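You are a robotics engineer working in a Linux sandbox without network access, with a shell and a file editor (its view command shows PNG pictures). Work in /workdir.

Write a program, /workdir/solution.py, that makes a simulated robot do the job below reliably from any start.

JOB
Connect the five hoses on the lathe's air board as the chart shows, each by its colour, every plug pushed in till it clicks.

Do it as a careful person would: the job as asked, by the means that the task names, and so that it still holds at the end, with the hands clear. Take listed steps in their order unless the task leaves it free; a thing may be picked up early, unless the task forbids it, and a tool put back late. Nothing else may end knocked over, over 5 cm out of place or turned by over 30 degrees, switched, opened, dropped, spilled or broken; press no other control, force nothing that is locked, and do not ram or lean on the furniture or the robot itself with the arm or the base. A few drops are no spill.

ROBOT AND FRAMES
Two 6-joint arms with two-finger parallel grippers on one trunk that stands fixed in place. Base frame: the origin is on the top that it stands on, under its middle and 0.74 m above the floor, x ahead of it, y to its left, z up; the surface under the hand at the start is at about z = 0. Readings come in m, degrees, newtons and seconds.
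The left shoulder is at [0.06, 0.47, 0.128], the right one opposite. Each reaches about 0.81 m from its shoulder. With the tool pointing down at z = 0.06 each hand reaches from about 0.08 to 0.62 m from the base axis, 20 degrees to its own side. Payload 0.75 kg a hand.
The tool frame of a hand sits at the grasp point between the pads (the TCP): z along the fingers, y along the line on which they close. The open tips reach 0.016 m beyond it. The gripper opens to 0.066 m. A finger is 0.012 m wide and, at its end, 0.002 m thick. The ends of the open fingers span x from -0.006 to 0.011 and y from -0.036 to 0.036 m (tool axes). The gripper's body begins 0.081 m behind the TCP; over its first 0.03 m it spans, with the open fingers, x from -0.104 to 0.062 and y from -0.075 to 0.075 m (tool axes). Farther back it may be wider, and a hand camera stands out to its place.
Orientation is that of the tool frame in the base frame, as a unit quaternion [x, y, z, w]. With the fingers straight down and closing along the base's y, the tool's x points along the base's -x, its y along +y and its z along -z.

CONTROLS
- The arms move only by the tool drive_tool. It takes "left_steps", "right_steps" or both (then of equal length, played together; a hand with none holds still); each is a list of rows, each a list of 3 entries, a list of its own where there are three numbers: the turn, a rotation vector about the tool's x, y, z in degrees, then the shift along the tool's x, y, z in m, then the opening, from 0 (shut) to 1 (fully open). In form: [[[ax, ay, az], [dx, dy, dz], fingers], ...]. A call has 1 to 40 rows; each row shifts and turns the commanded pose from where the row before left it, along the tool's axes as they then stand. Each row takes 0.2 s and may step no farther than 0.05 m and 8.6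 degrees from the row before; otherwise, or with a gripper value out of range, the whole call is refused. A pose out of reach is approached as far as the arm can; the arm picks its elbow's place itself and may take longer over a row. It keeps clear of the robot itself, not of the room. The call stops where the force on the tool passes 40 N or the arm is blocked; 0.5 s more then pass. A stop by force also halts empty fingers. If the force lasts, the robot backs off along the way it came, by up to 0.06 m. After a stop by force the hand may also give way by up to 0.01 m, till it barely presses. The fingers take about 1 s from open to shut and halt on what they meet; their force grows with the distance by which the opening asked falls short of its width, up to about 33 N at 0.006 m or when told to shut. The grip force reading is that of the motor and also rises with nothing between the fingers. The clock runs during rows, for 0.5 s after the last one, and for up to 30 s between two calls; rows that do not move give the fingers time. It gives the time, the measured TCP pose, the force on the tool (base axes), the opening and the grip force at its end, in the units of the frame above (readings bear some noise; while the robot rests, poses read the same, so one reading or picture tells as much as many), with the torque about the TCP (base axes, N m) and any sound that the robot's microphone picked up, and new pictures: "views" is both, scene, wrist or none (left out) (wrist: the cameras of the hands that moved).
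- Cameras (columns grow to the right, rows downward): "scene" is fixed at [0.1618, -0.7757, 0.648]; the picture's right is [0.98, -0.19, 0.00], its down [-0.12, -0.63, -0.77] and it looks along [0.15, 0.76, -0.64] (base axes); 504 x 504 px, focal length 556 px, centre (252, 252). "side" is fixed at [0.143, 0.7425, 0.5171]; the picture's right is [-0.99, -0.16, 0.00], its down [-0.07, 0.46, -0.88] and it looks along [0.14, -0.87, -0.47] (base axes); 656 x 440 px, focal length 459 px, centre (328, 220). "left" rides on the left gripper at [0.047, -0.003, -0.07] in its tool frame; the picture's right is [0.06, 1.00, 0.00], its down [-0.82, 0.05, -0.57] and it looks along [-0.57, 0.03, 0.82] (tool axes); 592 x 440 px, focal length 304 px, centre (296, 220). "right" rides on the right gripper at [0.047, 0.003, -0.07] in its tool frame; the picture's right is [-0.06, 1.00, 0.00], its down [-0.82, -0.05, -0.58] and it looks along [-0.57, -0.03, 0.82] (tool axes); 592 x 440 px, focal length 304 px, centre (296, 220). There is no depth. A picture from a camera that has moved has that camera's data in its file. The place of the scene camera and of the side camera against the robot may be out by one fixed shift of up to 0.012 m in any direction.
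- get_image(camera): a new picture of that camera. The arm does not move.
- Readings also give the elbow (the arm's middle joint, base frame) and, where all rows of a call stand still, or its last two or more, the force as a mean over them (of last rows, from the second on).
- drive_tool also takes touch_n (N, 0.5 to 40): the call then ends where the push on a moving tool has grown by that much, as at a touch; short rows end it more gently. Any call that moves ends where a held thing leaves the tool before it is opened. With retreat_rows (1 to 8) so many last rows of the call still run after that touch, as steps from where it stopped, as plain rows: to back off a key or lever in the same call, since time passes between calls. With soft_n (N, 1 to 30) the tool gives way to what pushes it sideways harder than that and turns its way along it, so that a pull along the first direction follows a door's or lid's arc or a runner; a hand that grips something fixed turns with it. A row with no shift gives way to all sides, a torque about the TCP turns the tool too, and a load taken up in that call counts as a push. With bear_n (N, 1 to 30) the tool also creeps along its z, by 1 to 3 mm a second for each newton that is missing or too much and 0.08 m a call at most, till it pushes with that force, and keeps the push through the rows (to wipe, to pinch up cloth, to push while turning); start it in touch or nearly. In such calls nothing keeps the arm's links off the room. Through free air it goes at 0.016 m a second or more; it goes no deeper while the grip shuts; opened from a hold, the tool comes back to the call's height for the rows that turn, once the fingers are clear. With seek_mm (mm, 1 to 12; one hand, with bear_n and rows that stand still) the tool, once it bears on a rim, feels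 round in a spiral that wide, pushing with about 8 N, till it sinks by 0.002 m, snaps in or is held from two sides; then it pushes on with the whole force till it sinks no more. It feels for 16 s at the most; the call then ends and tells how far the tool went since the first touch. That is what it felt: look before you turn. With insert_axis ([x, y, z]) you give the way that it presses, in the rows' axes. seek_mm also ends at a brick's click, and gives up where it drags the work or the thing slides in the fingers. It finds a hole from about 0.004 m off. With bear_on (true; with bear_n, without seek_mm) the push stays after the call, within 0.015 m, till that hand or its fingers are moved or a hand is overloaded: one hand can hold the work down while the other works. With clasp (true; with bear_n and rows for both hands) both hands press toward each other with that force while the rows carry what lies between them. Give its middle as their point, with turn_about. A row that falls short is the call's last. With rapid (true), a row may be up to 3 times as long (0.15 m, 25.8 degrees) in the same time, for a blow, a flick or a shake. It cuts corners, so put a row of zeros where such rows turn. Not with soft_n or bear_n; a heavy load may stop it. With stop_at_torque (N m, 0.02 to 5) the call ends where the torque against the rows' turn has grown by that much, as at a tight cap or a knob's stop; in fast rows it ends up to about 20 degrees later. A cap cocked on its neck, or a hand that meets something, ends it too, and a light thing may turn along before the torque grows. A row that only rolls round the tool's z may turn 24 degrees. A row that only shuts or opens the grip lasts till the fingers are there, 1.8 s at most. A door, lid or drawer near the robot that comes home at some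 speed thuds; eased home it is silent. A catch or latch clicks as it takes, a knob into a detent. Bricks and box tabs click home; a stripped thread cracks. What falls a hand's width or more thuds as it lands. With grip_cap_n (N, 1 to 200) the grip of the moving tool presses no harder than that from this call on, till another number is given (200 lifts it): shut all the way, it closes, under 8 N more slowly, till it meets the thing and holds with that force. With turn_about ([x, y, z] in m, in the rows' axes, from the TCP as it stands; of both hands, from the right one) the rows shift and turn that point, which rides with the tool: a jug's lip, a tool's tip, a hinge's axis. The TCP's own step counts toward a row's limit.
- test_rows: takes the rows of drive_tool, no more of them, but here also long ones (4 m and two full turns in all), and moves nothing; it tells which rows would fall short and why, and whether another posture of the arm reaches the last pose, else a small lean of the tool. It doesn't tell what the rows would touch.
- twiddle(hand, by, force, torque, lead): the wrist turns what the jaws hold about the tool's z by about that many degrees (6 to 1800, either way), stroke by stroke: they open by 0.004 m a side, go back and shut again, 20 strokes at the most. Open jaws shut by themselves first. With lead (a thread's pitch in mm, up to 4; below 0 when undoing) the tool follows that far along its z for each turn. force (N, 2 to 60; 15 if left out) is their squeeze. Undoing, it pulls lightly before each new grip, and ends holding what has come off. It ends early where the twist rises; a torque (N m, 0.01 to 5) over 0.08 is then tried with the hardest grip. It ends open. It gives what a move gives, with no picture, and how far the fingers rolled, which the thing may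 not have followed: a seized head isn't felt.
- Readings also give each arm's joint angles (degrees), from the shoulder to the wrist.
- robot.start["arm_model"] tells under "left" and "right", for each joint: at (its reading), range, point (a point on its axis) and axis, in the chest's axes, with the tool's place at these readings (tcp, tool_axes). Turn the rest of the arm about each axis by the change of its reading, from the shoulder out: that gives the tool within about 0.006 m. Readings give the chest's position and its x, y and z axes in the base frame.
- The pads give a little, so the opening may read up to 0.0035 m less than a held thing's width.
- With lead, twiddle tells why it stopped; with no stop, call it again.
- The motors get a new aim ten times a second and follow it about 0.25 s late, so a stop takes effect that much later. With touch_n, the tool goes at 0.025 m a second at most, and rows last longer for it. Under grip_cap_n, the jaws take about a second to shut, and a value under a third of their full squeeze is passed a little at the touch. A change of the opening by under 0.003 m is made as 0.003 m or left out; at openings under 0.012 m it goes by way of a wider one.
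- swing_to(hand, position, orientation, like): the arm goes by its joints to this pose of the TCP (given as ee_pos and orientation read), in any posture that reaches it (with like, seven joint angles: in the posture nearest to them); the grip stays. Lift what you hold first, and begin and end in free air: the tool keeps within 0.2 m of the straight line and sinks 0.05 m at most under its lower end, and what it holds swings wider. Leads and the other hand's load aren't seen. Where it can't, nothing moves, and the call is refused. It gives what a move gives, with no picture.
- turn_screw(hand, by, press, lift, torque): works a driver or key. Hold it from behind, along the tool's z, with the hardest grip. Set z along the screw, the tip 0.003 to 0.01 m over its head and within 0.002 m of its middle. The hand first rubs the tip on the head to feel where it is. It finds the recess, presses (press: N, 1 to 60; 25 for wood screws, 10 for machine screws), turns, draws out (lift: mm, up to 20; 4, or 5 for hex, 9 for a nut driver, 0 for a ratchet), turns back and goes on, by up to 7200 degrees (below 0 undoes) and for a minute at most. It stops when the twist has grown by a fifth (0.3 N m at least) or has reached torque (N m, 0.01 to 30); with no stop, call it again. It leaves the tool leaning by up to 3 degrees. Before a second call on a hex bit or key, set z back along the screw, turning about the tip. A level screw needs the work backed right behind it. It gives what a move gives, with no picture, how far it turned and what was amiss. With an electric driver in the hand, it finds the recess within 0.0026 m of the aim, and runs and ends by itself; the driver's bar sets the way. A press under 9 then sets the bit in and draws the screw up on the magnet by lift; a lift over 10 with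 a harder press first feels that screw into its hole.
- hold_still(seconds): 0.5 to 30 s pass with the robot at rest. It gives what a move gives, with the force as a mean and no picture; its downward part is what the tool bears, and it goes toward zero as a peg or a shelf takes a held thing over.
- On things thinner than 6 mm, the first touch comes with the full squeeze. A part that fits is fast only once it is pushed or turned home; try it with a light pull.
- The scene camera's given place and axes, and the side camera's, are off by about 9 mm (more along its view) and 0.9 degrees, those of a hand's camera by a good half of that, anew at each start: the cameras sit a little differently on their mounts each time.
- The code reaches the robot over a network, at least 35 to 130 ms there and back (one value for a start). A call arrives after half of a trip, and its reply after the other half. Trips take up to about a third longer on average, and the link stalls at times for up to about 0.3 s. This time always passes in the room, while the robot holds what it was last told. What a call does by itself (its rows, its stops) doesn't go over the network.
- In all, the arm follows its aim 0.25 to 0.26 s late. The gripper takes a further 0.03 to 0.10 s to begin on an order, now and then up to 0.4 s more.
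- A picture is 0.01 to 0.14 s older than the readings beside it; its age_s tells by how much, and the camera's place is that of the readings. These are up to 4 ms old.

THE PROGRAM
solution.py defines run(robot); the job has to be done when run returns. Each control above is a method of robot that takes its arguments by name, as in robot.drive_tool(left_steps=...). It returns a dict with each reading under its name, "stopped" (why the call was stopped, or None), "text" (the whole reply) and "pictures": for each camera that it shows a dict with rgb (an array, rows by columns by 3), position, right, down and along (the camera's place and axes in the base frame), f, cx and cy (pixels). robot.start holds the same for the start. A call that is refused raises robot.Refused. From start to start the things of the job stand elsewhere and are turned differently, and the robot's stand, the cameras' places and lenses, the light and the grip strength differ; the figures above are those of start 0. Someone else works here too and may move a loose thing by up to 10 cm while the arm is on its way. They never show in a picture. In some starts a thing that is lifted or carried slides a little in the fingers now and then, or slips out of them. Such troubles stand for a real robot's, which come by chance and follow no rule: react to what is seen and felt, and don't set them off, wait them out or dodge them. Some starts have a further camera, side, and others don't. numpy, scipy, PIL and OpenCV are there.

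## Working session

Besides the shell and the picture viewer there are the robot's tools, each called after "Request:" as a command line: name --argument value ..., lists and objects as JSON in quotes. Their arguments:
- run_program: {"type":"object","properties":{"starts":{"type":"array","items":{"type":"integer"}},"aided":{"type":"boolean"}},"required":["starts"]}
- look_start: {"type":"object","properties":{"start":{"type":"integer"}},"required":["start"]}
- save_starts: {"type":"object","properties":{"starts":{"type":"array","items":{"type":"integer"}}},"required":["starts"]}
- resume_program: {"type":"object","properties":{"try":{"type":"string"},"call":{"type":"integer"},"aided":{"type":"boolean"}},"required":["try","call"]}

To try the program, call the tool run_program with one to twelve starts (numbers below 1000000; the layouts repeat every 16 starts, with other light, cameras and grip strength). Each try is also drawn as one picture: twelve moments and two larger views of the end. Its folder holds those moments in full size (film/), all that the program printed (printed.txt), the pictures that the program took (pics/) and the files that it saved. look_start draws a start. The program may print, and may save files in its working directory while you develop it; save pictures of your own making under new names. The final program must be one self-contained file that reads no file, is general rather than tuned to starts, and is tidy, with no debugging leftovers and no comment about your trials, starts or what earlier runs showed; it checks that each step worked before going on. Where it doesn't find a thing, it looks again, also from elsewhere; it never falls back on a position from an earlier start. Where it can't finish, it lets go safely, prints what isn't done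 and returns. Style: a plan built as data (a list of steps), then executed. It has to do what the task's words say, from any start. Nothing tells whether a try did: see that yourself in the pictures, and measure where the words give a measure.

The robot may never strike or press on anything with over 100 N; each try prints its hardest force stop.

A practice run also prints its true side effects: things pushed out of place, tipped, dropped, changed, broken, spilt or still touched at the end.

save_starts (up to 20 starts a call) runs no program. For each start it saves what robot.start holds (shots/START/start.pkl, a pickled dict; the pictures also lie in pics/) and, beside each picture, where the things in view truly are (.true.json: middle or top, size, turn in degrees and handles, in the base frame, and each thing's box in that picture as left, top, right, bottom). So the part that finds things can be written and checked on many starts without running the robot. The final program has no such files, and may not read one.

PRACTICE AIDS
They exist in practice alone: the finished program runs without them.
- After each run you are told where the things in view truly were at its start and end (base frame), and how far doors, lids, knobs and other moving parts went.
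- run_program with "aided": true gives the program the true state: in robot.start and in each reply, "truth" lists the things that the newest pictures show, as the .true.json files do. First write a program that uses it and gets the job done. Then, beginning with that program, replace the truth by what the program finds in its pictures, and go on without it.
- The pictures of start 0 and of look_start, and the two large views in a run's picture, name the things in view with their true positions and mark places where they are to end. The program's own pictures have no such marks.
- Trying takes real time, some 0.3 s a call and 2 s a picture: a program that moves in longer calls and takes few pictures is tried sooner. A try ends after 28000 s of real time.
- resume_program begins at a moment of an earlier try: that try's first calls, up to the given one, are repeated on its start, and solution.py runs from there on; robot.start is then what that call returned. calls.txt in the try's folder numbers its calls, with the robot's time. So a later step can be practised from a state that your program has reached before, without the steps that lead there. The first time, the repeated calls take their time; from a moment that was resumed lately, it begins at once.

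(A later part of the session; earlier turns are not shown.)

```bash
cd /workdir && cat src/a_head.py src/b_arm.py src/c_see.py
```

```text
"""Connect the five air hoses to the lathe's air board.

Every plug is found with a hand camera, taken by its sleeve, brought onto its
port's axis by looking at plug and port together, pushed home and checked.
Lengths are in metres and angles in radians; poses are 4 x 4 matrices.
"""
import itertools
from dataclasses import dataclass, replace
from functools import cached_property

import cv2
import numpy as np
from scipy import ndimage
from scipy.spatial.transform import Rotation

DEG = np.pi / 180
X, Y, Z = np.eye(3)

# The chart: which two ports each hose joins, left port first.
CHART = {
    "blue": ("OUT", "SUPPLY"),
    "yellow": ("TEST", "GAUGE"),
    "white": ("VALVE", "P"),
    "red": ("A", "CLOSE"),
    "green": ("B", "OPEN"),
}

# The board in its own frame: x into the face, y to the left, z up from the bench.
PORT_Y = {"OUT": 0.290, "TEST": 0.210, "SUPPLY": 0.135, "GAUGE": 0.085, "VALVE": 0.035,
          "P": -0.035, "A": -0.085, "B": -0.135, "CLOSE": -0.220, "OPEN": -0.290}
PORT_Z = 0.046
HEXAGON_RADIUS = 0.0104
HOLE_RADIUS = 0.0044

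# A plug along its axis, from the sleeve's middle towards the tip.
SLEEVE_HALF, SLEEVE_RADIUS = 0.013, 0.0075
TIP, STEM_RADIUS = 0.025, 0.0035
TAIL, FERRULE_RADIUS = -0.021, 0.005
HOSE_LENGTH, HOSE_RADIUS = 0.30, 0.0035
SEAT_DEPTH = 0.007

MAX_GAP = 0.066
FINGERTIP, FINGERTIP_EDGE = 0.016, 0.008


class Setback(Exception):
    """A step did not work out; the plan is made anew."""


# ---------------------------------------------------------------- geometry

def unit(v):
    return v / np.linalg.norm(v, axis=-1, keepdims=True)


def wrap(angle):
    return (angle + np.pi) % (2 * np.pi) - np.pi


def turn(vector):
    return cv2.Rodrigues(np.asarray(vector, float))[0]


def turn_vector(rotation):
    return Rotation.from_matrix(rotation).as_rotvec()


def turn_onto(a, b):
    """The smallest rotation that takes unit vector a to unit vector b."""
    axis = np.cross(a, b)
    sine = np.linalg.norm(axis)
    return turn(axis / max(sine, 1e-12) * np.arctan2(sine, a @ b))


def make_pose(position, rotation):
    pose = np.eye(4)
    pose[:3, :3], pose[:3, 3] = rotation, position
    return pose


def shifted(pose, shift):
    return make_pose(pose[:3, 3] + shift, pose[:3, :3])


def apply(pose, points):
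    return np.asarray(points) @ pose[:3, :3].T + pose[:3, 3]


def heading(yaw):
    return np.array([np.cos(yaw), np.sin(yaw), 0.0])


def attitude(yaw, tilt, lean=0.0):
    """Tool orientation: fingers down, tilted towards `yaw`, leaning about that direction."""
    return turn(Z * yaw) @ turn(X * lean) @ turn(Y * (np.pi - tilt))


def attitude_angles(rotation):
    yaw, lean, pitch = Rotation.from_matrix(rotation @ turn(-Y * np.pi)).as_euler("ZXY")
    return np.array([yaw, -pitch, lean])


# ---------------------------------------------------------------- arms

class Arm:
    """One arm: its kinematics, the pose last commanded and the play of its joints."""

    # Half the angle by which each joint's aim can move before the joint follows.
    PLAY = np.array([0.10, 0.75, 0.38, 0.12, 0.15, 0.10]) * DEG
    STIFFNESS = np.array([180.0, 200.0, 330.0, 75.0, 200.0, 20.0])  # N m / rad

    def __init__(self, name, start):
        self.name = name
        self.side = 1 if name == "left" else -1
        model = start["arm_model"][name]
        points = np.array(model["point"])
        self.shoulder = points[1] + start["chest position"]
        upper = points[3] - points[1]
        self.lengths = np.linalg.norm([upper, points[5] - points[3], model["tcp"] - points[5]], axis=1)
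        self.crook = np.arctan2(np.hypot(*upper[:2]), upper[2]) - model["at"][1] * DEG
        self.limits = np.delete(model["range"], 2, axis=0) * DEG
        self.read(start)
        self.aim = self.pose
        self.sag = np.zeros(6)
        self.opening = MAX_GAP

    def read(self, reply):
        rotation = Rotation.from_quat(reply[self.name + "_orientation"]).as_matrix()
        self.pose = make_pose(reply[self.name + "_ee_pos"], rotation)
        self.gap = reply[self.name + "_finger_gap"]
        self.force = np.array(reply.get(self.name + "_mean force", reply[self.name + "_force"]))

    def joints(self, pose):
        """Joint angles for a pose, elbow up and wrist bent down; a far pose stretches the arm."""
        upper, fore, hand = self.lengths
        wrist = pose[:3, 3] - hand * pose[:3, 2] - self.shoulder
        span = min(np.linalg.norm(wrist), upper + fore)
        bend = np.arccos(np.clip((span ** 2 - upper ** 2 - fore ** 2) / (2 * upper * fore), -1, 1))
        lift = np.arctan2(np.hypot(*wrist[:2]), wrist[2]) \
            - np.arctan2(fore * np.sin(bend), upper + fore * np.cos(bend))
        azimuth = np.arctan2(wrist[1], wrist[0])
        w = (turn(Z * azimuth) @ turn(Y * (lift + bend))).T @ pose[:3, :3]
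        return np.array([azimuth, lift - self.crook, bend + self.crook, np.arctan2(w[1, 2], w[0, 2]),
                         np.arccos(np.clip(w[2, 2], -1, 1)), np.arctan2(w[2, 1], -w[2, 0])])

    def forward(self, q):
        upper, fore, hand = self.lengths
        base = turn(Z * q[0])
        forearm = base @ turn(Y * (q[1] + q[2]))
        tool = forearm @ turn(Z * q[3]) @ turn(Y * q[4]) @ turn(Z * q[5])
        elbow = self.shoulder + upper * (base @ turn(Y * (q[1] + self.crook)))[:, 2]
        return make_pose(elbow + fore * forearm[:, 2] + hand * tool[:, 2], tool)

    def margin(self, pose):
        """The angle by which a pose keeps off joint limits, a stretched elbow and a straight wrist."""
        q = self.joints(pose)
        return min((q - self.limits[:, 0]).min(), (self.limits[:, 1] - q).min(),
                   q[2] - self.crook - 20 * DEG, q[4] - 12 * DEG)

    def angles(self, pose):
        """Yaw, tilt and lean of a pose, the yaw unwrapped as this arm's wrist takes it."""
        angles = attitude_angles(pose[:3, :3])
        q = self.joints(pose)
        about = q[0] - q[5]
        angles[0] = about + wrap(angles[0] - about)
        return angles

    def line(self, start, end, stride):
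        """Poses from start to end, one for each row of the drive."""
        a, b = self.angles(start), self.angles(end)
        shift = end[:3, 3] - start[:3, 3]
        count = int(np.ceil(max(np.linalg.norm(shift) / stride, np.linalg.norm(b - a) / (7 * DEG), 0.5)))
        return [make_pose(start[:3, 3] + shift * t, attitude(*(a + (b - a) * t)))
                for t in np.arange(1, count + 1) / count]

    def aims(self, goals, stride):
        """Poses to command so that the tool, in spite of the play, passes through the goals."""
        path = [self.pose]
        for goal in goals:
            path += self.line(path[-1], goal, stride)
        q = np.array([self.joints(pose) for pose in path])
        q[1:] = np.clip(q[1:], self.limits[:, 0] + 2 * DEG, self.limits[:, 1] - 2 * DEG)
        lead = np.clip(wrap(self.joints(self.aim) - q[0]) - self.sag, -self.PLAY, self.PLAY)
        aims = []
        for i in range(1, len(q)):
            step = wrap(q[i] - q[i - 1])
            lead = np.where(np.abs(step) > 0.02 * DEG, np.sign(step) * self.PLAY, lead)
            if i == 1 and stride < 0.02:
                aims.append(self.forward(q[0] + self.sag + lead))
            aims.append(self.forward(q[i] + self.sag + lead))
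        return aims

    def pushing_aims(self, pose, way, forces):
        """Poses to command so that the tool, on its way to a pose and held up there, exerts these forces."""
        q = self.joints(pose)
        levers = np.array([(self.forward(q + 1e-4 * e) - pose)[:3, 3] for e in np.eye(6)]) / 1e-4
        onward = self.sag + np.sign(wrap(self.joints(shifted(pose, 0.002 * way)) - q)) * self.PLAY
        return [self.forward(q + onward + levers @ way * force / self.STIFFNESS) for force in forces]

    def rows(self, aims):
        rows = []
        for aim in aims:
            spin = turn_vector(self.aim[:3, :3].T @ aim[:3, :3])
            shift = aim[:3, 3] - self.aim[:3, 3]
            count = int(max(np.linalg.norm(spin) / (8.5 * DEG), np.linalg.norm(shift) / 0.049)) + 1
            for i in range(count):
                axes = self.aim[:3, :3] @ turn(spin * i / count)
                rows.append([(spin / count / DEG).tolist(), (axes.T @ shift / count).tolist(), self.fingers()])
            self.aim = aim
        return rows

    def fingers(self):
        return float(np.clip(self.opening / MAX_GAP, 0, 1))

    def learn_sag(self, last_step):
        """After a free move, update where the middle of each joint's play lies."""
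        lead = wrap(self.joints(self.aim) - self.joints(self.pose))
        self.sag = np.where(np.abs(last_step) > 0.12 * DEG, lead - np.sign(last_step) * self.PLAY,
                            np.clip(self.sag, lead - self.PLAY, lead + self.PLAY))


class Drive:
    """Moves the arms and keeps their readings and latest pictures."""

    def __init__(self, robot):
        self.robot = robot
        self.arms = [Arm(name, robot.start) for name in ("left", "right")]
        self.pictures = dict(robot.start["pictures"])

    def read(self, reply):
        self.pictures.update(reply["pictures"])
        for arm in self.arms:
            arm.read(reply)

    def send(self, rows, look):
        """Play rows ({arm: rows}); returns why the robot stopped short, if it did."""
        count = max(map(len, rows.values()))
        for first in range(0, count, 40):
            last = min(first + 40, count)
            steps = {arm.name + "_steps": (own + [self.rest(arm)] * count)[first:last]
                     for arm, own in rows.items()}
            reply = self.robot.drive_tool(**steps, views="wrist" if look and last == count else "none")
            self.read(reply)
            trouble = reply["stopped"] or next((key for key in reply if "out of reach" in key), None)
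            if trouble:
                for arm in rows:
                    arm.aim, arm.sag = arm.pose, np.zeros(6)
                    if look and (reply["stopped"] or last < count):
                        self.pictures.update(self.robot.get_image(camera=arm.name)["pictures"])
                return trouble
        return None

    @staticmethod
    def rest(arm):
        return [[0, 0, 0], [0, 0, 0], arm.fingers()]

    def move(self, routes, stride=0.04, look=True, free=True):
        """Take arms through their goals ({arm: poses}); `free` says that nothing is touched."""
        rows, before = {}, {}
        for arm, goals in routes.items():
            path = [arm.pose] + arm.line(([arm.pose] + goals)[-2], goals[-1], stride)
            before[arm] = arm.joints(path[max(0, len(path) - 4)])
            rows[arm] = arm.rows(arm.aims(goals, stride)) + [self.rest(arm)] * look
        trouble = self.send(rows, look)
        if free and not trouble:
            for arm in routes:
                arm.learn_sag(wrap(arm.joints(arm.pose) - before[arm]))
        return trouble

    def grip(self, arm, opening, look=False):
        arm.opening = opening
        return self.send({arm: [self.rest(arm)]}, look)

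    def push(self, arm, pose, way, forces):
        return self.send({arm: arm.rows(arm.pushing_aims(pose, way, forces))}, False)

    def seek(self, arm, way):
        """Feel round for a hole, pressing along `way` (tool axes)."""
        self.read(self.robot.drive_tool(**{arm.name + "_steps": [self.rest(arm)] * 2},
                                        bear_n=10, seek_mm=4, insert_axis=way.tolist()))
        arm.aim = arm.pose

    def relax(self, arm, look=False):
        """Stop pushing: aim at where the arm is."""
        aim = arm.forward(arm.joints(arm.pose) + arm.sag)
        return self.send({arm: arm.rows(arm.line(arm.aim, aim, 0.006)) + [self.rest(arm)] * look}, look)


# ---------------------------------------------------------------- pictures

BENCH_TINT = np.array([0.883, 1.0, 0.891], np.float32)


def ramp(value, low, high):
    return np.clip((value - low) / (high - low), 0, 1)


def camera_pose(picture):
    return make_pose(picture["position"], np.array([picture[key] for key in ("right", "down", "along")]).T)


class View:
    """A picture in balanced colours (the bench has brightness 1) with its camera's pose."""

    def __init__(self, picture, pose, gain=1.0, shaded=False):
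        self.colour = cv2.GaussianBlur(picture["rgb"].astype(np.float32), (0, 0), 0.7) * np.float32(gain)
        self.focal = picture["f"]
        self.centre = np.array([picture["cx"], picture["cy"]]) - 0.5
        self.pose = pose
        self.shaded = shaded  # between the fingers, where white looks dark and brownish

    @property
    def eye(self):
        return self.pose[:3, 3]

    @cached_property
    def likeness(self):
        """For each hose colour, how much each pixel looks like it. Brass counts as yellow."""
        bright = self.colour.max(axis=2)
        r, g, b = np.moveaxis(self.colour, 2, 0) / (bright + 0.08)
        if self.shaded:
            white = ramp(bright, 0.15, 0.28) * ramp(np.maximum(g, b) - r, 0.08, 0.03) * ramp(r - b, 0.42, 0.3)
        else:
            grey = ramp(np.maximum(np.abs(r - b) / 2, np.abs(g - (r + b) / 2)), 0.085, 0.05)
            white = np.maximum(grey * ramp(bright, 0.5, 0.8), ramp(self.colour.min(axis=2), 1.25, 1.45))
        return {"red": ramp(r - np.maximum(g, b), 0.15, 0.35),
                "blue": ramp(b - np.maximum(r, g), 0.12, 0.28),
                "green": ramp(g - np.maximum(r, b), 0.17, 0.28),
                "yellow": ramp(np.minimum(r, 1.15 * g) - b, 0.12, 0.36) * ramp(r - g, -0.1, 0),
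                "white": white}

    def project(self, points, pose=None):
        pose = self.pose if pose is None else pose
        local = (points - pose[:3, 3]) @ pose[:3, :3]
        return local[..., :2] / np.maximum(local[..., 2:], 1e-3) * self.focal + self.centre

    def sample(self, layer, points):
        """A layer's values where a 2D array of points shows; zero outside the picture."""
        return cv2.remap(layer, self.project(points).astype(np.float32), None, cv2.INTER_LINEAR)

    def on_level(self, height):
        """For each pixel, the point at which its ray meets a level plane, and that point's depth."""
        rows, columns = np.indices(self.colour.shape[:2])
        flat = (np.dstack([columns, rows]) - self.centre) / self.focal
        rays = np.dstack([flat, np.ones(rows.shape)]) @ self.pose[:3, :3].T
        depth = (height - self.eye[2]) / np.minimum(rays[..., 2], -1e-3)
        return self.eye + rays * depth[..., None], depth


def bench_gain(views):
    """The channel gains that give the bench its own tint and a brightness of 1."""
    pixels = []
    for view in views:
        points, _ = view.on_level(0)
        near = (np.abs(points[..., 0] - 0.2) < 0.1) & (np.abs(points[..., 1]) < 0.35)
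        pixels.append(view.colour[near])
    pixels = np.concatenate(pixels)
    lit = pixels[pixels[:, 1] > 0.6 * np.percentile(pixels[:, 1], 80)]
    return BENCH_TINT / np.median(lit / lit[:, 1:2], axis=0) / np.median(lit[:, 1])


def fingertip_pixels(views):
    """The ends of the open fingers: of what is dark in every view, the points highest in the picture."""
    dark = np.max([view.colour.max(axis=2) for view in views], axis=0) < 0.55
    labels, _ = ndimage.label(ndimage.binary_opening(dark))
    middle = dark.shape[1] // 2
    tips = []
    for columns in (slice(middle - 150, middle - 40), slice(middle + 40, middle + 150)):
        part = labels[:, columns]
        finger = np.argwhere(part == np.bincount(part[part > 0]).argmax())
        top = finger[finger[:, 0] <= finger[:, 0].min() + 1].mean(axis=0)
        tips.append([top[1] + columns.start, top[0]])
    return np.array(tips)


def hexagons(view, board, centre, half_size, step, plugged=False):
    """Port hexagons around a point of the board's face, as (match, point in the board's frame).

    Of a plugged port only the part above and beside the stem is compared.
    """
    def grid(halves):
        return np.meshgrid(*(np.arange(-round(h / step), round(h / step) + 1) * step for h in halves))

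    reach = 1.3 * HEXAGON_RADIUS
    y, z = grid([reach, reach])
    flats = np.maximum(np.abs(y), np.abs(y) / 2 + np.abs(z) * np.sqrt(0.75)) - HEXAGON_RADIUS * np.sqrt(0.75)
    pattern = ramp(flats, step, -step) * ramp(np.hypot(y, z) - HOLE_RADIUS, -step, step)
    weight = 1.0 * ((z > 0) & (np.hypot(y, z) > 1.3 * HOLE_RADIUS) if plugged else np.ones(y.shape))
    weight /= weight.sum()
    pattern -= np.sum(weight * pattern)
    pattern *= weight / np.sqrt(np.sum(weight * pattern ** 2))

    y, z = grid(np.add(half_size, reach))
    points = centre + np.dstack([0 * y, y, z])
    colour = view.sample(view.colour, apply(board, points))
    yellow = np.maximum(colour[..., :2].min(axis=2) - colour[..., 2], 0)
    variance = cv2.filter2D(yellow ** 2, -1, weight) - cv2.filter2D(yellow, -1, weight) ** 2
    match = cv2.filter2D(yellow, -1, pattern) / np.sqrt(variance + 0.02 ** 2)
    peaks = (match == ndimage.maximum_filter(match, len(pattern))) & (match > 0.65)
    margin = len(pattern) // 2
    found = []
    for row, column in np.argwhere(peaks[margin:-margin, margin:-margin]) + margin:
        near = match[row - 1:row + 2, column - 1:column + 2]
        offset = [(a - c) / (2 * (a - 2 * b + c) - 1e-9) for a, b, c in (near[1], near[:, 1])]
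        found.append((match[row, column], points[row, column] + np.r_[0, offset] * step))
    return sorted(found, key=lambda item: -item[0])
```

```bash
cd /workdir && cat src/h_job.py
```

```text
# ---------------------------------------------------------------- doing it

TRAVEL_HEIGHT = 0.21
SLEEVE_GAPS = (0.0115, 0.016)  # what the opening reads with a sleeve in the fingers
HOME_DEPTH = 0.0063  # how deep a latched plug's stem is seen to be, at the least
AIM_OFFSETS = np.array([[0, 0, 1], [0, 0, 2.5], [0, 1.5, 0], [0, -1.5, 1]]) / 1000  # one for each try at a port


def log(*words):
    pass


class Job:
    """The steps of the job, and what is known so far."""

    def __init__(self, robot):
        self.drive = Drive(robot)
        self.arms = self.drive.arms
        self.calibration = Calibration(self.arms, self.drive.pictures)
        self.gains = {}
        self.plugged = set()
        self.secure = set()  # ports whose plug was seen home, with nothing carried since
        self.failures = []
        self.bench = None

    @property
    def board(self):
        return self.calibration.board()

    def tool(self, arm):
        return self.calibration.tool(arm)

    def move(self, routes, **options):
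        """Take arms through true poses ({arm: poses})."""
        trouble = self.drive.move({arm: [self.calibration.reading(arm, pose) for pose in poses]
                                   for arm, poses in routes.items()}, **options)
        if trouble and options.get("free", True):
            raise Setback(f"the arm stopped short: {trouble}")
        return trouble

    def view(self, arm, needed=1):
        """The hand camera's latest picture; the open ports in it refine the calibration."""
        self.calibration.new_picture()
        view = View(self.drive.pictures[arm.name], self.calibration.camera(arm), self.gains[arm])
        found = hexagons(view, self.board, PORT_Z * Z, (0.35, 0.02 if needed == 1 else 0.06), 0.0008)
        ports = self.calibration.take_ports(arm, view, found, needed, self.plugged)
        return view, ports

    def above(self, arm):
        """A pose straight above the tool from which it can travel."""
        tool = self.tool(arm)
        return next((pose for pose in (shifted(tool, max(0, height - tool[2, 3]) * Z)
                                       for height in np.arange(TRAVEL_HEIGHT, 0.1, -0.02))
                     if arm.margin(pose) > 0), shifted(tool, 0.05 * Z))

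    def parked(self, arm):
        return make_pose([0.25, 0.42 * arm.side, 0.25], attitude(0, 0))

    def station(self, arm, x, y, z, tilt):
        return make_pose([x, y * arm.side - 0.035, z], attitude(0, tilt * DEG))

    def find_board(self):
        """Balance the cameras' colours, find the fingertips in them, and find the board."""
        looks = []
        for station in ((0.17, 0.235, 0.22, -25), (0.17, 0.15, 0.22, -5), (0.17, 0.235, 0.22, 8)):
            self.move({arm: [self.station(arm, *station)] for arm in self.arms})
            looks.append({arm: (self.drive.pictures[arm.name], arm.pose) for arm in self.arms})
        for arm in self.arms:
            pictures = [look[arm][0] for look in looks]
            self.gains[arm] = bench_gain([View(picture, camera_pose(picture)) for picture in pictures])
            views = [View(picture, camera_pose(picture), self.gains[arm]) for picture in pictures]
            self.calibration.take_fingertips(arm, views)
        views = [View(picture, camera_pose(picture), self.gains[arm])
                 for look in looks[1:] for arm, (picture, _) in look.items()]

        def evidence(x):
            return sum(match - 0.7 for view in views
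                       for match, _ in hexagons(view, make_pose(x * X, np.eye(3)), PORT_Z * Z, (0.45, 0.06), 0.0015))

        self.calibration.state[:2] = max(np.arange(0.26, 0.58, 0.02), key=evidence), -0.05
        unsure = set(self.arms)
        for y, tilt in ((0.235, 8), (0.15, 8), (0.2, 18), (0.28, 0)):
            self.move({arm: [self.station(arm, self.board[0, 3] - 0.26, y, 0.2, tilt)] for arm in self.arms})
            unsure -= {arm for arm in self.arms[::-1] if self.view(arm, 4 if arm in unsure else 1)[1]}
            if not unsure and y < 0.2:
                return
        if unsure:
            raise Setback("the board was not found")

    def survey(self, thorough=False):
        """Look over the bench with both hands; a thorough survey also looks from other places."""
        face = self.board[0, 3]
        stations = [(face - 0.17, 0.235, 0.22, 16), (face - 0.17, 0.235, 0.25, -8), (face - 0.15, 0.235, 0.25, -34)]
        if thorough:
            stations += [(face - 0.15, 0.15, 0.2, -20), (face - 0.1, 0.15, 0.2, 0), (face - 0.1, 0.36, 0.2, 0),
                         (face - 0.1, 0.36, 0.22, -25)]
        views = []
        for station in stations:
            for arm in self.arms:
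                arm.opening = MAX_GAP
            self.move({arm: [self.above(arm)] * bool(self.tool(arm)[2, 3] < 0.18) + [self.station(arm, *station)]
                       for arm in self.arms})
            views += [self.view(arm)[0] for arm in self.arms]
        self.bench = Bench(self.board, self.plugged)
        for view in views:
            self.bench.take_in(view)

    def make_way(self, arm):
        """The route that parks the other arm."""
        idle = next(other for other in self.arms if other is not arm)
        far = np.linalg.norm((self.tool(idle) - self.parked(idle))[:3, 3]) > 0.03
        return {idle: [self.parked(idle)]} if far else {}

    def approach(self, task):
        """Come down over the plug in steps, finding it anew at each."""
        arm = task.arm
        arm.opening = 0.045
        for attempt in range(3):
            hover = shifted(grasp_pose(task.plug, task.tilt, task.lean), 0.085 * Z)
            steep = shifted(grasp_pose(task.plug, task.tilt - 18 * DEG, task.lean), 0.085 * Z)
            if arm.margin(steep) > 0 and self.bench.fits(steep, arm.opening):
                hover = steep
            self.move({arm: [shifted(hover, 0.06 * Z)] * (attempt == 0) + [hover], **self.make_way(arm)})
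            near = Bench(self.board, self.plugged)
            near.take_in(self.view(arm)[0])
            seen = min(near.loose(task.colour), default=None,
                       key=lambda plug: np.linalg.norm(plug.tip - task.plug.tip))
            if seen is None or np.linalg.norm(seen.tip - task.plug.tip) > 0.025:
                raise Setback(f"the {task.colour} plug is no longer where it was seen")
            moved, task.plug = np.linalg.norm(seen.tip - task.plug.tip), seen
            log("hover", moved, seen.centre, seen.axis, seen.match, near.room(seen))
            if moved < 0.012:
                break
        arm.opening = min(opening_for(near.room(task.plug)), 0.032 - 0.02 * abs(task.lean))

    def grasp(self, task):
        """Look once more from close by, go down to the bench and close the fingers on the sleeve."""
        arm = task.arm
        for _ in range(3):
            pose = grasp_pose(task.plug, task.tilt, task.lean)
            self.move({arm: [shifted(pose, 0.028 * Z)]}, stride=0.02)
            seen = refit_lying(self.view(arm)[0], task.plug)
            log("close", seen.centre, seen.axis, seen.match)
            if seen.match < 0.8 * GOOD_MATCH:
                raise Setback(f"the {task.colour} plug is no longer under the hand")
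            moved, task.plug = np.linalg.norm(seen.tip - task.plug.tip), seen
            if moved < 0.004:
                break
        pose = grasp_pose(task.plug, task.tilt, task.lean)
        lowest = apply(pose, gripper_points(arm.opening))[:, 2].min()
        pose = shifted(pose, min(0, lowest + 0.0005) * pose[:3, 2])
        self.move({arm: [shifted(pose, 0.012 * Z), pose]}, stride=0.008, look=False, free=False)
        log("down", self.tool(arm)[:3, 3] - pose[:3, 3], arm.force)
        self.close_on_sleeve(task)

    def close_on_sleeve(self, task):
        if self.drive.grip(task.arm, 0):
            self.drive.grip(task.arm, 0)
        if not SLEEVE_GAPS[0] < task.arm.gap < SLEEVE_GAPS[1]:
            raise Setback(f"the fingers did not close on the {task.colour} sleeve")
        task.held = as_grasped(task.colour, task.tilt)

    def set_aside(self, task):
        """Draw the plug towards the open middle of the bench and lay it down there."""
        self.secure.clear()
        plug = task.plug
        shift = np.array([self.board[0, 3] - 0.15, np.clip(plug.centre[1], -0.33, 0.3), SLEEVE_RADIUS]) - plug.centre
        there = replace(plug, centre=plug.centre + shift * min(1, 0.11 / np.linalg.norm(shift)))
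        down = grasp_pose(there, task.tilt, task.lean / 2)
        route = [shifted(self.tool(task.arm), 0.015 * Z), shifted(down, 0.025 * Z), shifted(down, 0.005 * Z)]
        self.move({task.arm: route}, stride=0.015, look=False)
        self.let_go(task)

    def unplug(self, task):
        """Take a plug by its sleeve and draw it out of its port."""
        arm = task.arm
        depth = self.look_at_port(task)
        if depth is None:
            raise Setback(f"port {task.port} is empty")
        pose = port_pose(self.board, task.port, as_grasped("", task.tilt), task.port_lean, -depth)
        arm.opening = 0.028
        self.move({arm: [shifted(pose, -0.035 * pose[:3, 2])]}, stride=0.02, look=False)
        self.move({arm: [pose]}, stride=0.008, look=False, free=False)
        self.close_on_sleeve(task)
        self.plugged.discard(task.port)
        self.move({arm: [shifted(pose, -0.05 * self.board[:3, 0])]}, stride=0.008, look=False)

    def look_at_held(self, task):
        """Find the plug in the fingers; returns the ports that show beside it."""
        arm = task.arm
        _, ports = self.view(arm)
        view = View(self.drive.pictures[arm.name], self.calibration.mount(arm), self.gains[arm], shaded=True)
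        for widen in (1, 2.5):
            spread = np.array([0.003 * widen, 0.0006, 0.002 * widen, 0, 3 * DEG * widen, 1.5 * DEG])
            across = np.cross(task.held.axis, Y)
            held = fit_plug(view, task.held, spread, np.array([task.held.axis, Y, across]).T, rounds=12, count=200)
            if held.match > GOOD_MATCH:
                break
        log("held", held.centre, held.axis, held.match, arm.gap, ports)
        if arm.gap < SLEEVE_GAPS[0] or held.match < 0.7 * GOOD_MATCH:
            raise Setback(f"the {task.colour} plug has slipped")
        task.held = held
        return ports

    def at_port(self, task, distance):
        return port_pose(self.board, task.port, task.held, task.port_lean, distance)

    def look_pose(self, task):
        """Before the port, so that the camera sees it between the fingers."""
        pose = self.at_port(task, LOOK_DISTANCE)
        return shifted(pose, pose[:3, 1] * 0.6 * self.calibration.mount(task.arm)[1, 3])

    def carry(self, task):
        """Bring the plug before its port. A first end goes by way of a height, to lay its hose out straight."""
        self.secure.clear()
        tool = self.tool(task.arm)
        lifted = shifted(tool, max(0.02, 0.095 - tool[2, 3]) * Z)
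        route = [shifted(tool, 0.5 * (lifted - tool)[:3, 3]),
                 shifted(lifted, min(0, self.board[0, 3] - 0.1 - lifted[0, 3]) * X)]
        if task.lay_yaw is not None:
            route.append(hanging_pose(self.board, task.port, task.tilt, task.lay_yaw))
        self.move({task.arm: route + [shifted(self.at_port(task, 0.065), 0.04 * Z)]}, stride=0.03)
        self.look_at_held(task)

    def align(self, task):
        """Look at plug and port together until a further look changes nothing."""
        arm = task.arm
        for _ in range(5):
            if arm.margin(self.at_port(task, -SEAT_DEPTH)) < 0 or np.abs(task.held.centre - HELD_AT).max() > 0.014:
                raise Setback(f"the {task.colour} plug sits badly in the fingers")
            self.move({arm: [self.look_pose(task)]}, stride=0.015)
            ports = self.look_at_held(task)
            off = np.linalg.norm(apply(self.look_pose(task), task.held.tip) - apply(self.tool(arm), task.held.tip))
            log("align", off)
            if task.port in ports and off < 0.003:
                return
        if task.port not in ports:
            raise Setback(f"port {task.port} cannot be seen")

    def tip_offset(self, task):
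        """The held plug's tip, from the port, in the board's axes."""
        tip = apply(self.calibration.tool_in_picture(task.arm), task.held.tip)
        return apply(np.linalg.inv(self.board), tip) - PORT_POINTS[task.port]

    def insert(self, task):
        """Push the plug into its port; where the tip meets the rim, feel round for the hole."""
        arm = task.arm
        for aside in AIM_OFFSETS:
            self.align(task)
            undo = np.linalg.inv(nudge(self.calibration.state[self.calibration.PICTURE]))

            def aim(distance):
                return shifted(self.at_port(task, distance), aside) @ undo

            for distance in (0.013, 0.007, 0.004, 0.0033, 0.003, 0.003):
                self.move({arm: [aim(distance)]}, stride=0.008, look=False, free=distance > 0.0035)
                log("near", self.tip_offset(task))
                if distance < 0.005 and np.linalg.norm((self.tip_offset(task) - aside)[1:]) < 0.0006:
                    break
            self.push(arm, aim(0), (0, 4, 8, 12, 16, 19))
            log("in", self.tip_offset(task), arm.force)
            if self.tip_offset(task)[0] < 0.0015:
                self.drive.relax(arm)
                self.drive.seek(arm, task.held.axis)
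                log("wiggled", self.tip_offset(task), arm.force)
            if self.tip_offset(task)[0] > 0.0015:
                self.push(arm, aim(-SEAT_DEPTH), (12, 18, 21, 23))
                log("pushed", self.tip_offset(task), arm.force)
            self.drive.relax(arm, look=True)
            self.look_at_held(task)
            log("seen", self.tip_offset(task))
            if self.tip_offset(task)[0] > 0.003:
                return
            back = shifted(self.tool(arm), -0.015 * self.board[:3, 0])
            self.move({arm: [back]}, stride=0.008, look=False, free=False)
        raise Setback(f"the {task.colour} plug does not enter port {task.port}")

    def push(self, arm, pose, forces):
        """Push towards the board with these forces, one after the other."""
        trouble = self.drive.push(arm, self.calibration.reading(arm, pose), self.board[:3, 0], forces)
        if trouble:
            log("STOP", trouble)

    def release(self, task):
        """Open the fingers and draw them off the plug."""
        self.drive.grip(task.arm, 0.028)
        task.held = None
        tool = self.tool(task.arm)
        self.move({task.arm: [shifted(tool, -0.03 * tool[:3, 2])]}, stride=0.015, look=False)

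    def look_at_port(self, task):
        """See from above how deep a port's plug is in it; None if the port is empty."""
        arm, port = task.arm, PORT_POINTS[task.port]
        arm.opening = MAX_GAP
        if self.make_way(arm):
            self.move(self.make_way(arm), look=False)
        self.plugged.add(task.port)
        for back, tilt in ((0.04, 8), (0.06, 18), (0.03, 3)):
            pose = self.board @ make_pose(port + [-back, 0, 0.06], attitude(0, tilt * DEG, task.port_lean))
            self.move({arm: [pose]}, stride=0.025)
            view, _ = self.view(arm)
            found = hexagons(view, self.board, port, (0.005, 0.005), 0.0004, plugged=True)
            if not found:
                continue
            board = self.board @ make_pose(found[0][1], np.eye(3))
            guess = Plug(task.colour, (SEAT_DEPTH - 0.002 - TIP) * X, X).moved(board)
            plug = fit_plug(view, guess, np.array([0.003, 0.0005, 0.0002, 0, 1 * DEG, 2 * DEG]), guess.frame, rounds=12)
            depth = apply(np.linalg.inv(board), plug.centre)[0] + TIP
            log("depth", task.port, depth, plug.match, found[0][0], found[0][1] - port)
            if plug.match > GOOD_MATCH:
                return depth
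        self.plugged.discard(task.port)
        return None

    def make_sure(self, task):
        """Check that a plug is fully home, and press it there if it is not."""
        for force in (26, 30, 34, None):
            depth = self.look_at_port(task)
            if depth is None:
                raise Setback(f"port {task.port} is empty")
            if depth > HOME_DEPTH:
                self.secure.add(task.port)
                return
            if force:
                self.press_home(task, depth, force)
        raise Setback(f"the plug in port {task.port} does not go home")

    def press_home(self, task, depth, force):
        """Close the fingers loosely behind the sleeve and push on its shoulder."""
        arm = task.arm
        held = as_grasped("", task.tilt)
        held.centre = held.centre + 0.019 * held.axis - 0.004 * Z
        behind = port_pose(self.board, task.port, held, task.port_lean, 0.003 - depth)
        arm.opening = 0.026
        self.move({arm: [shifted(behind, -0.03 * behind[:3, 2])]}, stride=0.02, look=False)
        self.move({arm: [behind]}, stride=0.008, look=False, free=False)
        self.drive.grip(arm, 0.0095)
        self.push(arm, port_pose(self.board, task.port, held, task.port_lean, -SEAT_DEPTH), np.linspace(0, force, 6))
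        self.drive.relax(arm)
        self.release(task)

    def let_go(self, task):
        """Lay down whatever the hand holds and lift the hand clear."""
        arm = task.arm
        tool = self.tool(arm)
        if arm.opening == 0 and arm.gap > 0.003 and tool[2, 3] > 0.035:
            over = shifted(tool, min(0, self.board[0, 3] - 0.15 - tool[0, 3]) * X)
            self.move({arm: [over, shifted(over, (0.024 - over[2, 3]) * Z)]}, stride=0.02, look=False, free=False)
        self.drive.grip(arm, max(arm.opening, 0.028))
        tool = self.tool(arm)
        self.move({arm: [shifted(tool, max(0.02, 0.1 - tool[2, 3]) * Z)]}, stride=0.02, look=False, free=False)
        task.held = None

    def withdraw(self):
        """Take both hands up and out of the way."""
        self.move({arm: [self.above(arm), self.parked(arm)] for arm in self.arms}, look=False, free=False)

    def next_plan(self):
        """A task and the steps that carry it out; no steps if there is nothing more to be done."""
        if len(self.plugged) == len(PORT_Y):
            port = next((port for port in PORT_Y if port not in self.secure), None)
            if port is None:
                return None, []
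            task = cheapest(port_task(self.board, arm, port) for arm in self.arms)
            stuck = sum(old.port == port and old.plug is None for old in self.failures) % 2
            log("verify", port, stuck)
            return task, RECONNECT if stuck else INSPECT
        for thorough in (False, True):
            self.survey(thorough)
            task = choose_task(self.bench, self.arms, self.plugged, self.failures)
            log("bench", [(p.colour, p.centre, round(p.yaw / DEG), p.match, self.bench.room(p)) for p in self.bench.plugs])
            if task and task.plug:
                break
        if task is None:
            return None, []
        log("task", task.arm.name, task.port, task.plug.centre if task.plug else np.zeros(3), task.tilt / DEG, task.lean / DEG, task.port_lean / DEG, task.cost, None if task.lay_yaw is None else task.lay_yaw / DEG, 'shift' * task.only_shift)
        return task, SHIFT if task.only_shift else CONNECT if task.plug else RECONNECT


# ---------------------------------------------------------------- the plan

CONNECT = [Job.approach, Job.grasp, Job.carry, Job.insert, Job.release, Job.make_sure]
RECONNECT = [Job.unplug, Job.carry, Job.insert, Job.release, Job.make_sure]
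SHIFT = [Job.approach, Job.grasp, Job.set_aside]
INSPECT = [Job.make_sure]
AT_THE_PORT = (Job.unplug, Job.insert, Job.release)
MAX_SETBACKS = 14


def carry_out(job, task, steps):
    """Do a task's steps; after a setback, let go and see what state its port is in."""
    for step in steps:
        try:
            step(job, task)
        except Setback as setback:
            log("SETBACK", setback)
            job.failures.append(task)
            job.let_go(task)
            if step in AT_THE_PORT:
                job.look_at_port(task)
            return


def run(robot):
    job = Job(robot)
    job.find_board()
    for _ in range(50):
        task, steps = job.next_plan()
        if not steps or len(job.failures) > MAX_SETBACKS:
            break
        carry_out(job, task, steps)
    job.withdraw()
    log("left", PORT_Y.keys() - job.secure)
```

```bash
cd /workdir && cat src/d_plug.py src/e_cal.py src/f_bench.py
```

```text
# ---------------------------------------------------------------- plugs in pictures

GOOD_MATCH = 0.42


@dataclass(eq=False)
class Plug:
    colour: str
    centre: np.ndarray  # the middle of the sleeve
    axis: np.ndarray  # towards the tip
    match: float = 0.0

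    @property
    def tip(self):
        return self.centre + TIP * self.axis

    @property
    def yaw(self):
        return np.arctan2(self.axis[1], self.axis[0])

    @property
    def frame(self):
        across = unit(np.cross(Z, self.axis))
        return np.array([self.axis, across, np.cross(self.axis, across)]).T

    def moved(self, pose):
        return Plug(self.colour, apply(pose, self.centre), pose[:3, :3] @ self.axis, self.match)


def plug_outline(tip_nearer):
    """Points of a plug's outline: station, radius, angle from the camera's side, outward way, is brass.

    The outward way is along the axis for a rim (1 or -1) and 0 for a flank.
    """
    def flanks(first, last, count, radius, brass):
        return [(s, radius, side * 90, 0, brass) for s in np.linspace(first, last, count) for side in (-1, 1)]

    def rim(station, radius, angles, way, brass):
        return [(station, radius, side * angle, way, brass) for angle in angles for side in (-1, 1)]

    near = 1 if tip_nearer else -1
    end = SLEEVE_HALF - 0.0004
    rows = flanks(-0.011, 0.011, 8, SLEEVE_RADIUS, False) \
        + rim(-near * end, SLEEVE_RADIUS - 0.0003, (8, 24, 40, 56, 72), -near, False) \
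        + rim(near * end, SLEEVE_RADIUS - 0.0003, (105, 120, 135), near, False) \
        + rim(TIP - 0.0012, STEM_RADIUS * 0.75, (160, 120) if tip_nearer else (20, 60), 1, True)
    if tip_nearer:
        rows += flanks(0.015, 0.021, 3, STEM_RADIUS, True) + rim(SLEEVE_HALF, STEM_RADIUS, (20, 60), -1, True)
    else:
        rows += flanks(-0.019, -0.017, 2, 0.88 * FERRULE_RADIUS, True) \
            + rim(-SLEEVE_HALF, FERRULE_RADIUS, (15, 45, 75), 1, True)
    station, radius, angle, way, brass = np.array(rows).T
    return station[:, None], radius[:, None], angle[:, None] * DEG, way[:, None], brass > 0


def plug_match(view, colour, centres, axes):
    """How well plugs at these places (all facing the camera alike) agree with the picture, from 0 to 1."""
    station, radius, angle, way, brass = plug_outline(np.mean(np.sum((view.eye - centres) * axes, axis=1)) > 0)
    centres, axes = centres[:, None], axes[:, None]
    side = unit(np.cross(axes, view.eye - centres))
    up = np.cross(side, axes)
    radial = np.cos(angle) * up + np.sin(angle) * side
    points = centres + station * axes + radius * radial
    rays = points - view.eye
    across = unit(np.cross(np.where(way == 0, axes, np.cross(axes, radial)), rays))
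    across *= np.sign(np.sum(across * np.where(way == 0, radial, way * axes), axis=2, keepdims=True))
    pixel = across * np.linalg.norm(rays, axis=2, keepdims=True) / view.focal
    inside, outside = view.sample(view.colour, points - 1.3 * pixel), view.sample(view.colour, points + 1.3 * pixel)
    contrast = np.linalg.norm(inside - outside, axis=2) / (np.linalg.norm(inside + outside, axis=2) + 0.6)
    deep = points - pixel - 0.001 * across
    own = np.where(brass, view.sample(view.likeness["yellow"], deep), view.sample(view.likeness[colour], deep))
    beyond = np.where(brass, 0, view.sample(view.likeness[colour], points + pixel + 0.0012 * across))
    return np.mean(own * (1 - 0.6 * beyond) * (0.15 + 0.85 * contrast / (contrast + 0.08)), axis=1)


def fit_plug(view, guess, spread, frame=np.eye(3), rounds=9, count=140):
    """Search around a guess for the plug that best agrees with the picture.

    `spread` gives the likely errors: three shifts and three turns along the axes of `frame`.
    """
    def place(trials):
        steps = trials * spread
        turned = Rotation.from_rotvec(steps[:, 3:] @ frame.T).apply(guess.axis)
        return guess.centre + steps[:, :3] @ frame.T, turned

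    random = np.random.default_rng(0)
    mean, covariance = np.zeros(6), np.eye(6) * 1.5
    for _ in range(rounds):
        trials = random.multivariate_normal(mean, covariance, count)
        merit = plug_match(view, guess.colour, *place(trials)) - 0.004 * np.sum(trials ** 2, axis=1)
        best = trials[np.argsort(-merit)[:count // 8]]
        mean, covariance = best.mean(axis=0), 0.25 * covariance + 0.9 * np.cov(best.T)
    centres, axes = place(mean[None])
    return Plug(guess.colour, centres[0], axes[0], plug_match(view, guess.colour, centres, axes)[0])


def lying_plugs(view, colour, allowed):
    """Plugs of a colour that lie on the bench, within the pixels that are allowed."""
    points, depth = view.on_level(SLEEVE_RADIUS)
    mask = ndimage.binary_closing(view.likeness[colour] > 0.5, iterations=1)
    half_width = cv2.distanceTransform(mask.astype(np.uint8), cv2.DIST_L2, 5) * depth / view.focal
    half_width = cv2.GaussianBlur(half_width, (0, 0), 1.5)
    bulges = (half_width == ndimage.maximum_filter(half_width, 9)) & allowed \
        & (half_width > 1.35 * HOSE_RADIUS) & (half_width < 2 * SLEEVE_RADIUS)
    axes = np.array([heading(yaw) for yaw in np.arange(0, 360, 12) * DEG])
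    plugs = []
    for centre in points[bulges][np.argsort(-half_width[bulges])[:8]]:
        if any(np.linalg.norm(centre - plug.centre) < 0.02 for plug in plugs):
            continue
        fits = []
        for nearer in (True, False):
            ways = axes[(axes @ (view.eye - centre) > 0) == nearer]
            slid = (centre + np.arange(-3, 4)[:, None, None] * 0.003 * ways).reshape(-1, 3)
            ways = np.tile(ways, (7, 1))
            beyond = view.sample(view.likeness[colour], (slid + 0.036 * ways)[None])[0]
            matches = plug_match(view, colour, slid, ways) * (1 - 0.4 * beyond)
            fits.append(Plug(colour, slid[matches.argmax()], ways[matches.argmax()], matches.max()))
        fits = [refit_lying(view, fit) for fit in fits if fit.match > 0.2]
        for fit in fits:
            fit.match -= 0.15 * (1 - hose_behind(view, fit))
        plugs += sorted((fit for fit in fits if fit.match > GOOD_MATCH), key=lambda fit: -fit.match)[:1]
    return plugs


def hose_behind(view, plug):
    """From 1, if a hose of the plug's colour leaves its tail, to -1, if one seems to leave its tip."""
    stations = np.array([[-1], [1]]) * np.linspace(0.031, 0.040, 4)
    behind, ahead = view.sample(view.likeness[plug.colour], plug.centre + stations[..., None] * plug.axis)
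    return behind.mean() - ahead.mean()


def refit_lying(view, guess):
    """Fit a plug that lies on the bench or on another hose."""
    return fit_plug(view, guess, np.array([0.003, 0.002, 0.0025, 0, 3 * DEG, 7 * DEG]), guess.frame)


# ---------------------------------------------------------------- calibration

PORT_POINTS = {name: np.array([0, y, PORT_Z]) for name, y in PORT_Y.items()}


def nudge(step):
    return make_pose(step[:3], turn(step[3:]))


class Calibration:
    """A Kalman filter over the board's pose and, for each arm, its joints' and its camera's errors.

    The last six entries are the error of the one picture that is being taken in.
    """

    BOARD, PICTURE = slice(0, 3), slice(27, 33)
    PICTURE_SPREAD = np.array([0.0006] * 3 + [0.25 * DEG] * 3)

    def __init__(self, arms, pictures):
        arm_spread = [*np.array([0.7, 1.0, 1.0, 2.5, 2.5, 2.5]) * DEG, 0.005, 0.005, 0.005, *[0.6 * DEG] * 3]
        self.state = np.zeros(33)
        self.covariance = np.diag(np.r_[0.05, 0.03, 2 * DEG, arm_spread, arm_spread, self.PICTURE_SPREAD] ** 2)
        self.first = {arm: 3 + 12 * i for i, arm in enumerate(arms)}
        self.mounts = {arm: np.linalg.inv(arm.pose) @ camera_pose(pictures[arm.name]) for arm in arms}

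    def board(self, state=None):
        x, y, yaw = (self.state if state is None else state)[self.BOARD]
        return make_pose([x, y, 0], turn(Z * yaw))

    def port(self, name):
        return apply(self.board(), PORT_POINTS[name])

    def own(self, arm, state=None):
        """An arm's joint errors and its camera's error."""
        return (self.state if state is None else state)[self.first[arm]:][:12].reshape(2, 6)

    def mount(self, arm, state=None):
        return self.mounts[arm] @ nudge(self.own(arm, state)[1])

    def tool(self, arm, state=None):
        """Where the tool truly is."""
        return arm.forward(arm.joints(arm.pose) + self.own(arm, state)[0])

    def reading(self, arm, pose):
        """What the arm reads when its tool is truly at a pose."""
        return arm.forward(arm.joints(pose) - self.own(arm)[0])

    def tool_in_picture(self, arm, state=None):
        return self.tool(arm, state) @ nudge((self.state if state is None else state)[self.PICTURE])

    def camera(self, arm, state=None):
        return self.tool_in_picture(arm, state) @ self.mount(arm, state)

    def new_picture(self):
        self.state[self.PICTURE] = 0
        self.covariance[self.PICTURE] = self.covariance[:, self.PICTURE] = 0
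        self.covariance[self.PICTURE, self.PICTURE] = np.diag(self.PICTURE_SPREAD ** 2)

    @staticmethod
    def linearised(predict, state):
        value = predict(state).ravel()
        return value, np.array([predict(state + 1e-5 * e).ravel() - value for e in np.eye(len(state))]).T / 1e-5

    def update(self, predict, pixels, noise):
        state, noise = self.state, np.diag(np.repeat(noise, 2) ** 2)
        for _ in range(3):
            value, slope = self.linearised(predict, state)
            gain = np.linalg.solve(slope @ self.covariance @ slope.T + noise, slope @ self.covariance).T
            state = self.state + gain @ (np.ravel(pixels) - value + slope @ (state - self.state))
        self.state = state
        self.covariance = self.covariance - gain @ slope @ self.covariance
        self.covariance = (self.covariance + self.covariance.T) / 2

    def take_fingertips(self, arm, views):
        tips = np.array([[FINGERTIP_EDGE, side * (arm.gap / 2 + 0.001), FINGERTIP] for side in (-1, 1)])
        self.update(lambda state: views[0].project(tips, self.mount(arm, state)), fingertip_pixels(views), [1, 1])

    def take_ports(self, arm, view, found, needed, plugged):
        """Match hexagons to ports, take in the largest set that agrees, and return those ports' names."""
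        if len(found) < needed:
            return []
        names = np.array(list(PORT_POINTS))
        noise = np.array([0.4 + 12 * max(0, 0.88 - match) for match, _ in found])
        ports = np.array(list(PORT_POINTS.values()))
        pixels = view.project(apply(self.board(), [point for _, point in found]))

        def predict(state):
            return view.project(apply(self.board(state), ports), self.camera(arm, state))

        value, slope = self.linearised(predict, self.state)
        value, spread = value.reshape(-1, 2), slope @ self.covariance @ slope.T

        def cost(pairs):
            rows = [2 * port + i for _, port in pairs for i in (0, 1)]
            miss = np.ravel([pixels[hexagon] - value[port] for hexagon, port in pairs])
            scatter = np.diag([noise[hexagon] ** 2 for hexagon, _ in pairs for _ in (0, 1)])
            return miss @ np.linalg.solve(spread[np.ix_(rows, rows)] + scatter, miss) - 20 * len(pairs)

        ahead = (apply(self.board(), ports) - view.eye) @ view.pose[:3, 2] > 0.04
        showing = np.flatnonzero(ahead & ~np.isin(names, list(plugged)))
        likely = [pair for pair in itertools.product(range(len(found)), showing) if cost([pair]) < 0]
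        best = []
        for seed in likely:
            pairs = [seed]
            while True:
                grown = min((pairs + [pair] for pair in likely if all(pair[0] != h and pair[1] != p for h, p in pairs)),
                            key=cost, default=pairs)
                if cost(grown) >= cost(pairs):
                    break
                pairs = grown
            best = min(best, pairs, key=cost) if best else pairs
        if len(best) < needed:
            return []
        hexagon, port = np.array(best).T
        self.update(lambda state: predict(state)[port], pixels[hexagon], noise[hexagon])
        view.pose = self.camera(arm)
        return list(names[port])


# ---------------------------------------------------------------- the bench

# Upright parts of the robot: x, y, radius, height.
POSTS = [(0.0, 0.0, 0.05, 1.0)] + [(0.06, y, radius, height) for y in (-0.47, 0.47)
                                   for radius, height in ((0.11, 0.025), (0.075, 0.2))]
# The board's blocks, the fittings on them and the chart, as two corners in the board's frame.
BLOCKS = np.array([[[-0.002, -0.33, 0], [0.2, 0.33, 0.091]],
                   [[0.005, -0.33, 0], [0.2, 0.33, 0.14]],
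                   [[0.11, -0.4, 0], [0.4, 0.4, 0.5]]])


def gripper_points(opening):
    """Points on the gripper's outline, in the tool frame."""
    half = opening / 2
    corners = [(-0.004, 0.008, half + 0.002, 0.016), (-0.012, 0.016, half + 0.014, -0.015),
               (-0.018, 0.022, half + 0.020, -0.035), (-0.024, 0.028, half + 0.028, -0.058),
               (-0.020, 0.025, 0.077, -0.072), (-0.020, 0.025, 0.077, -0.105), (0.040, 0.062, 0.012, -0.075),
               (-0.104, -0.075, 0.022, -0.085), (-0.125, -0.075, 0.022, -0.125), (-0.035, 0.035, 0.035, -0.16)]
    return np.array([(x, side * y, z) for low, high, y, z in corners for x in (low, high) for side in (-1, 1)])


class Bench:
    """What lies on the bench and what stands on it, as seen in some views."""

    CELL = 0.0025
    GRID = np.dstack(np.meshgrid(np.arange(-0.06, 0.6, CELL), np.arange(-0.6, 0.6, CELL), HOSE_RADIUS))

    def __init__(self, board, plugged):
        self.board = board
        self.seats = np.array([apply(board, PORT_POINTS[name] - X * back)
                               for name in plugged for back in (0.015, 0.035, 0.055)]).reshape(-1, 3)
        self.plugs = []
        self.hoses = {colour: np.empty((0, 3)) for colour in CHART}

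    def clearance(self, points):
        """Each point's distance from the board, the plugs in it and the robot's posts."""
        local = apply(np.linalg.inv(self.board), points)
        distances = [np.max(np.maximum(low - local, local - high), axis=-1) for low, high in BLOCKS]
        distances += [np.maximum(np.hypot(points[..., 0] - x, points[..., 1] - y) - radius, points[..., 2] - height)
                      for x, y, radius, height in POSTS]
        return np.min(distances, axis=0)

    def fits(self, pose, opening):
        points = apply(pose, gripper_points(opening))
        seats = np.linalg.norm(points[:, None] - self.seats, axis=2).min(initial=1)
        return self.clearance(points).min() > 0.004 and seats > 0.016 and points[4:, 2].min() > 0.008

    def is_free(self, view, points):
        """Whether points of the bench are near enough to be seen well and not on the board or the robot."""
        return (self.clearance(points) > 0.001) & (points[..., 0] > -0.06) \
            & (points[..., 0] < self.board[0, 3] + 0.07) & (np.linalg.norm(points - view.eye, axis=-1) < 0.55)

    def take_in(self, view):
        free = self.is_free(view, self.GRID)
        for colour in CHART:
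            cells = ndimage.binary_opening(view.sample(view.likeness[colour], self.GRID) > 0.55, np.ones((2, 2)))
            cells &= ~ndimage.maximum_filter(ndimage.minimum_filter(cells, 13), 21)
            self.hoses[colour] = np.concatenate([self.hoses[colour], self.GRID[cells & free]])
        allowed = self.is_free(view, view.on_level(SLEEVE_RADIUS)[0])
        seats = unit(self.seats - view.eye)
        for colour in CHART:
            self.plugs += [plug for plug in lying_plugs(view, colour, allowed)
                           if np.all(seats @ unit(plug.centre - view.eye) < np.cos(3 * DEG))]
        self.plugs.sort(key=lambda plug: -plug.match)
        self.plugs = [plug for i, plug in enumerate(self.plugs) if not any(
            better.colour == plug.colour and np.linalg.norm(better.centre - plug.centre) < 0.04
            for better in self.plugs[:i])]

    def loose(self, colour):
        return [plug for plug in self.plugs if plug.colour == colour][:2]

    def room(self, plug, reach=0.011):
        """How far from a plug's axis the nearest other thing lies, within `reach` of its middle."""
        room = 0.03
        for colour, points in self.hoses.items():
            along, across, _ = np.abs((points - plug.centre) @ plug.frame).T
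            itself = across < (0.016 if colour == plug.colour else 0.008 * (colour == "yellow") * (along > 0.007))
            near = np.sort(across[(along < reach) & ~itself])
            room = min([room, *near[3:4]])
        return room
```

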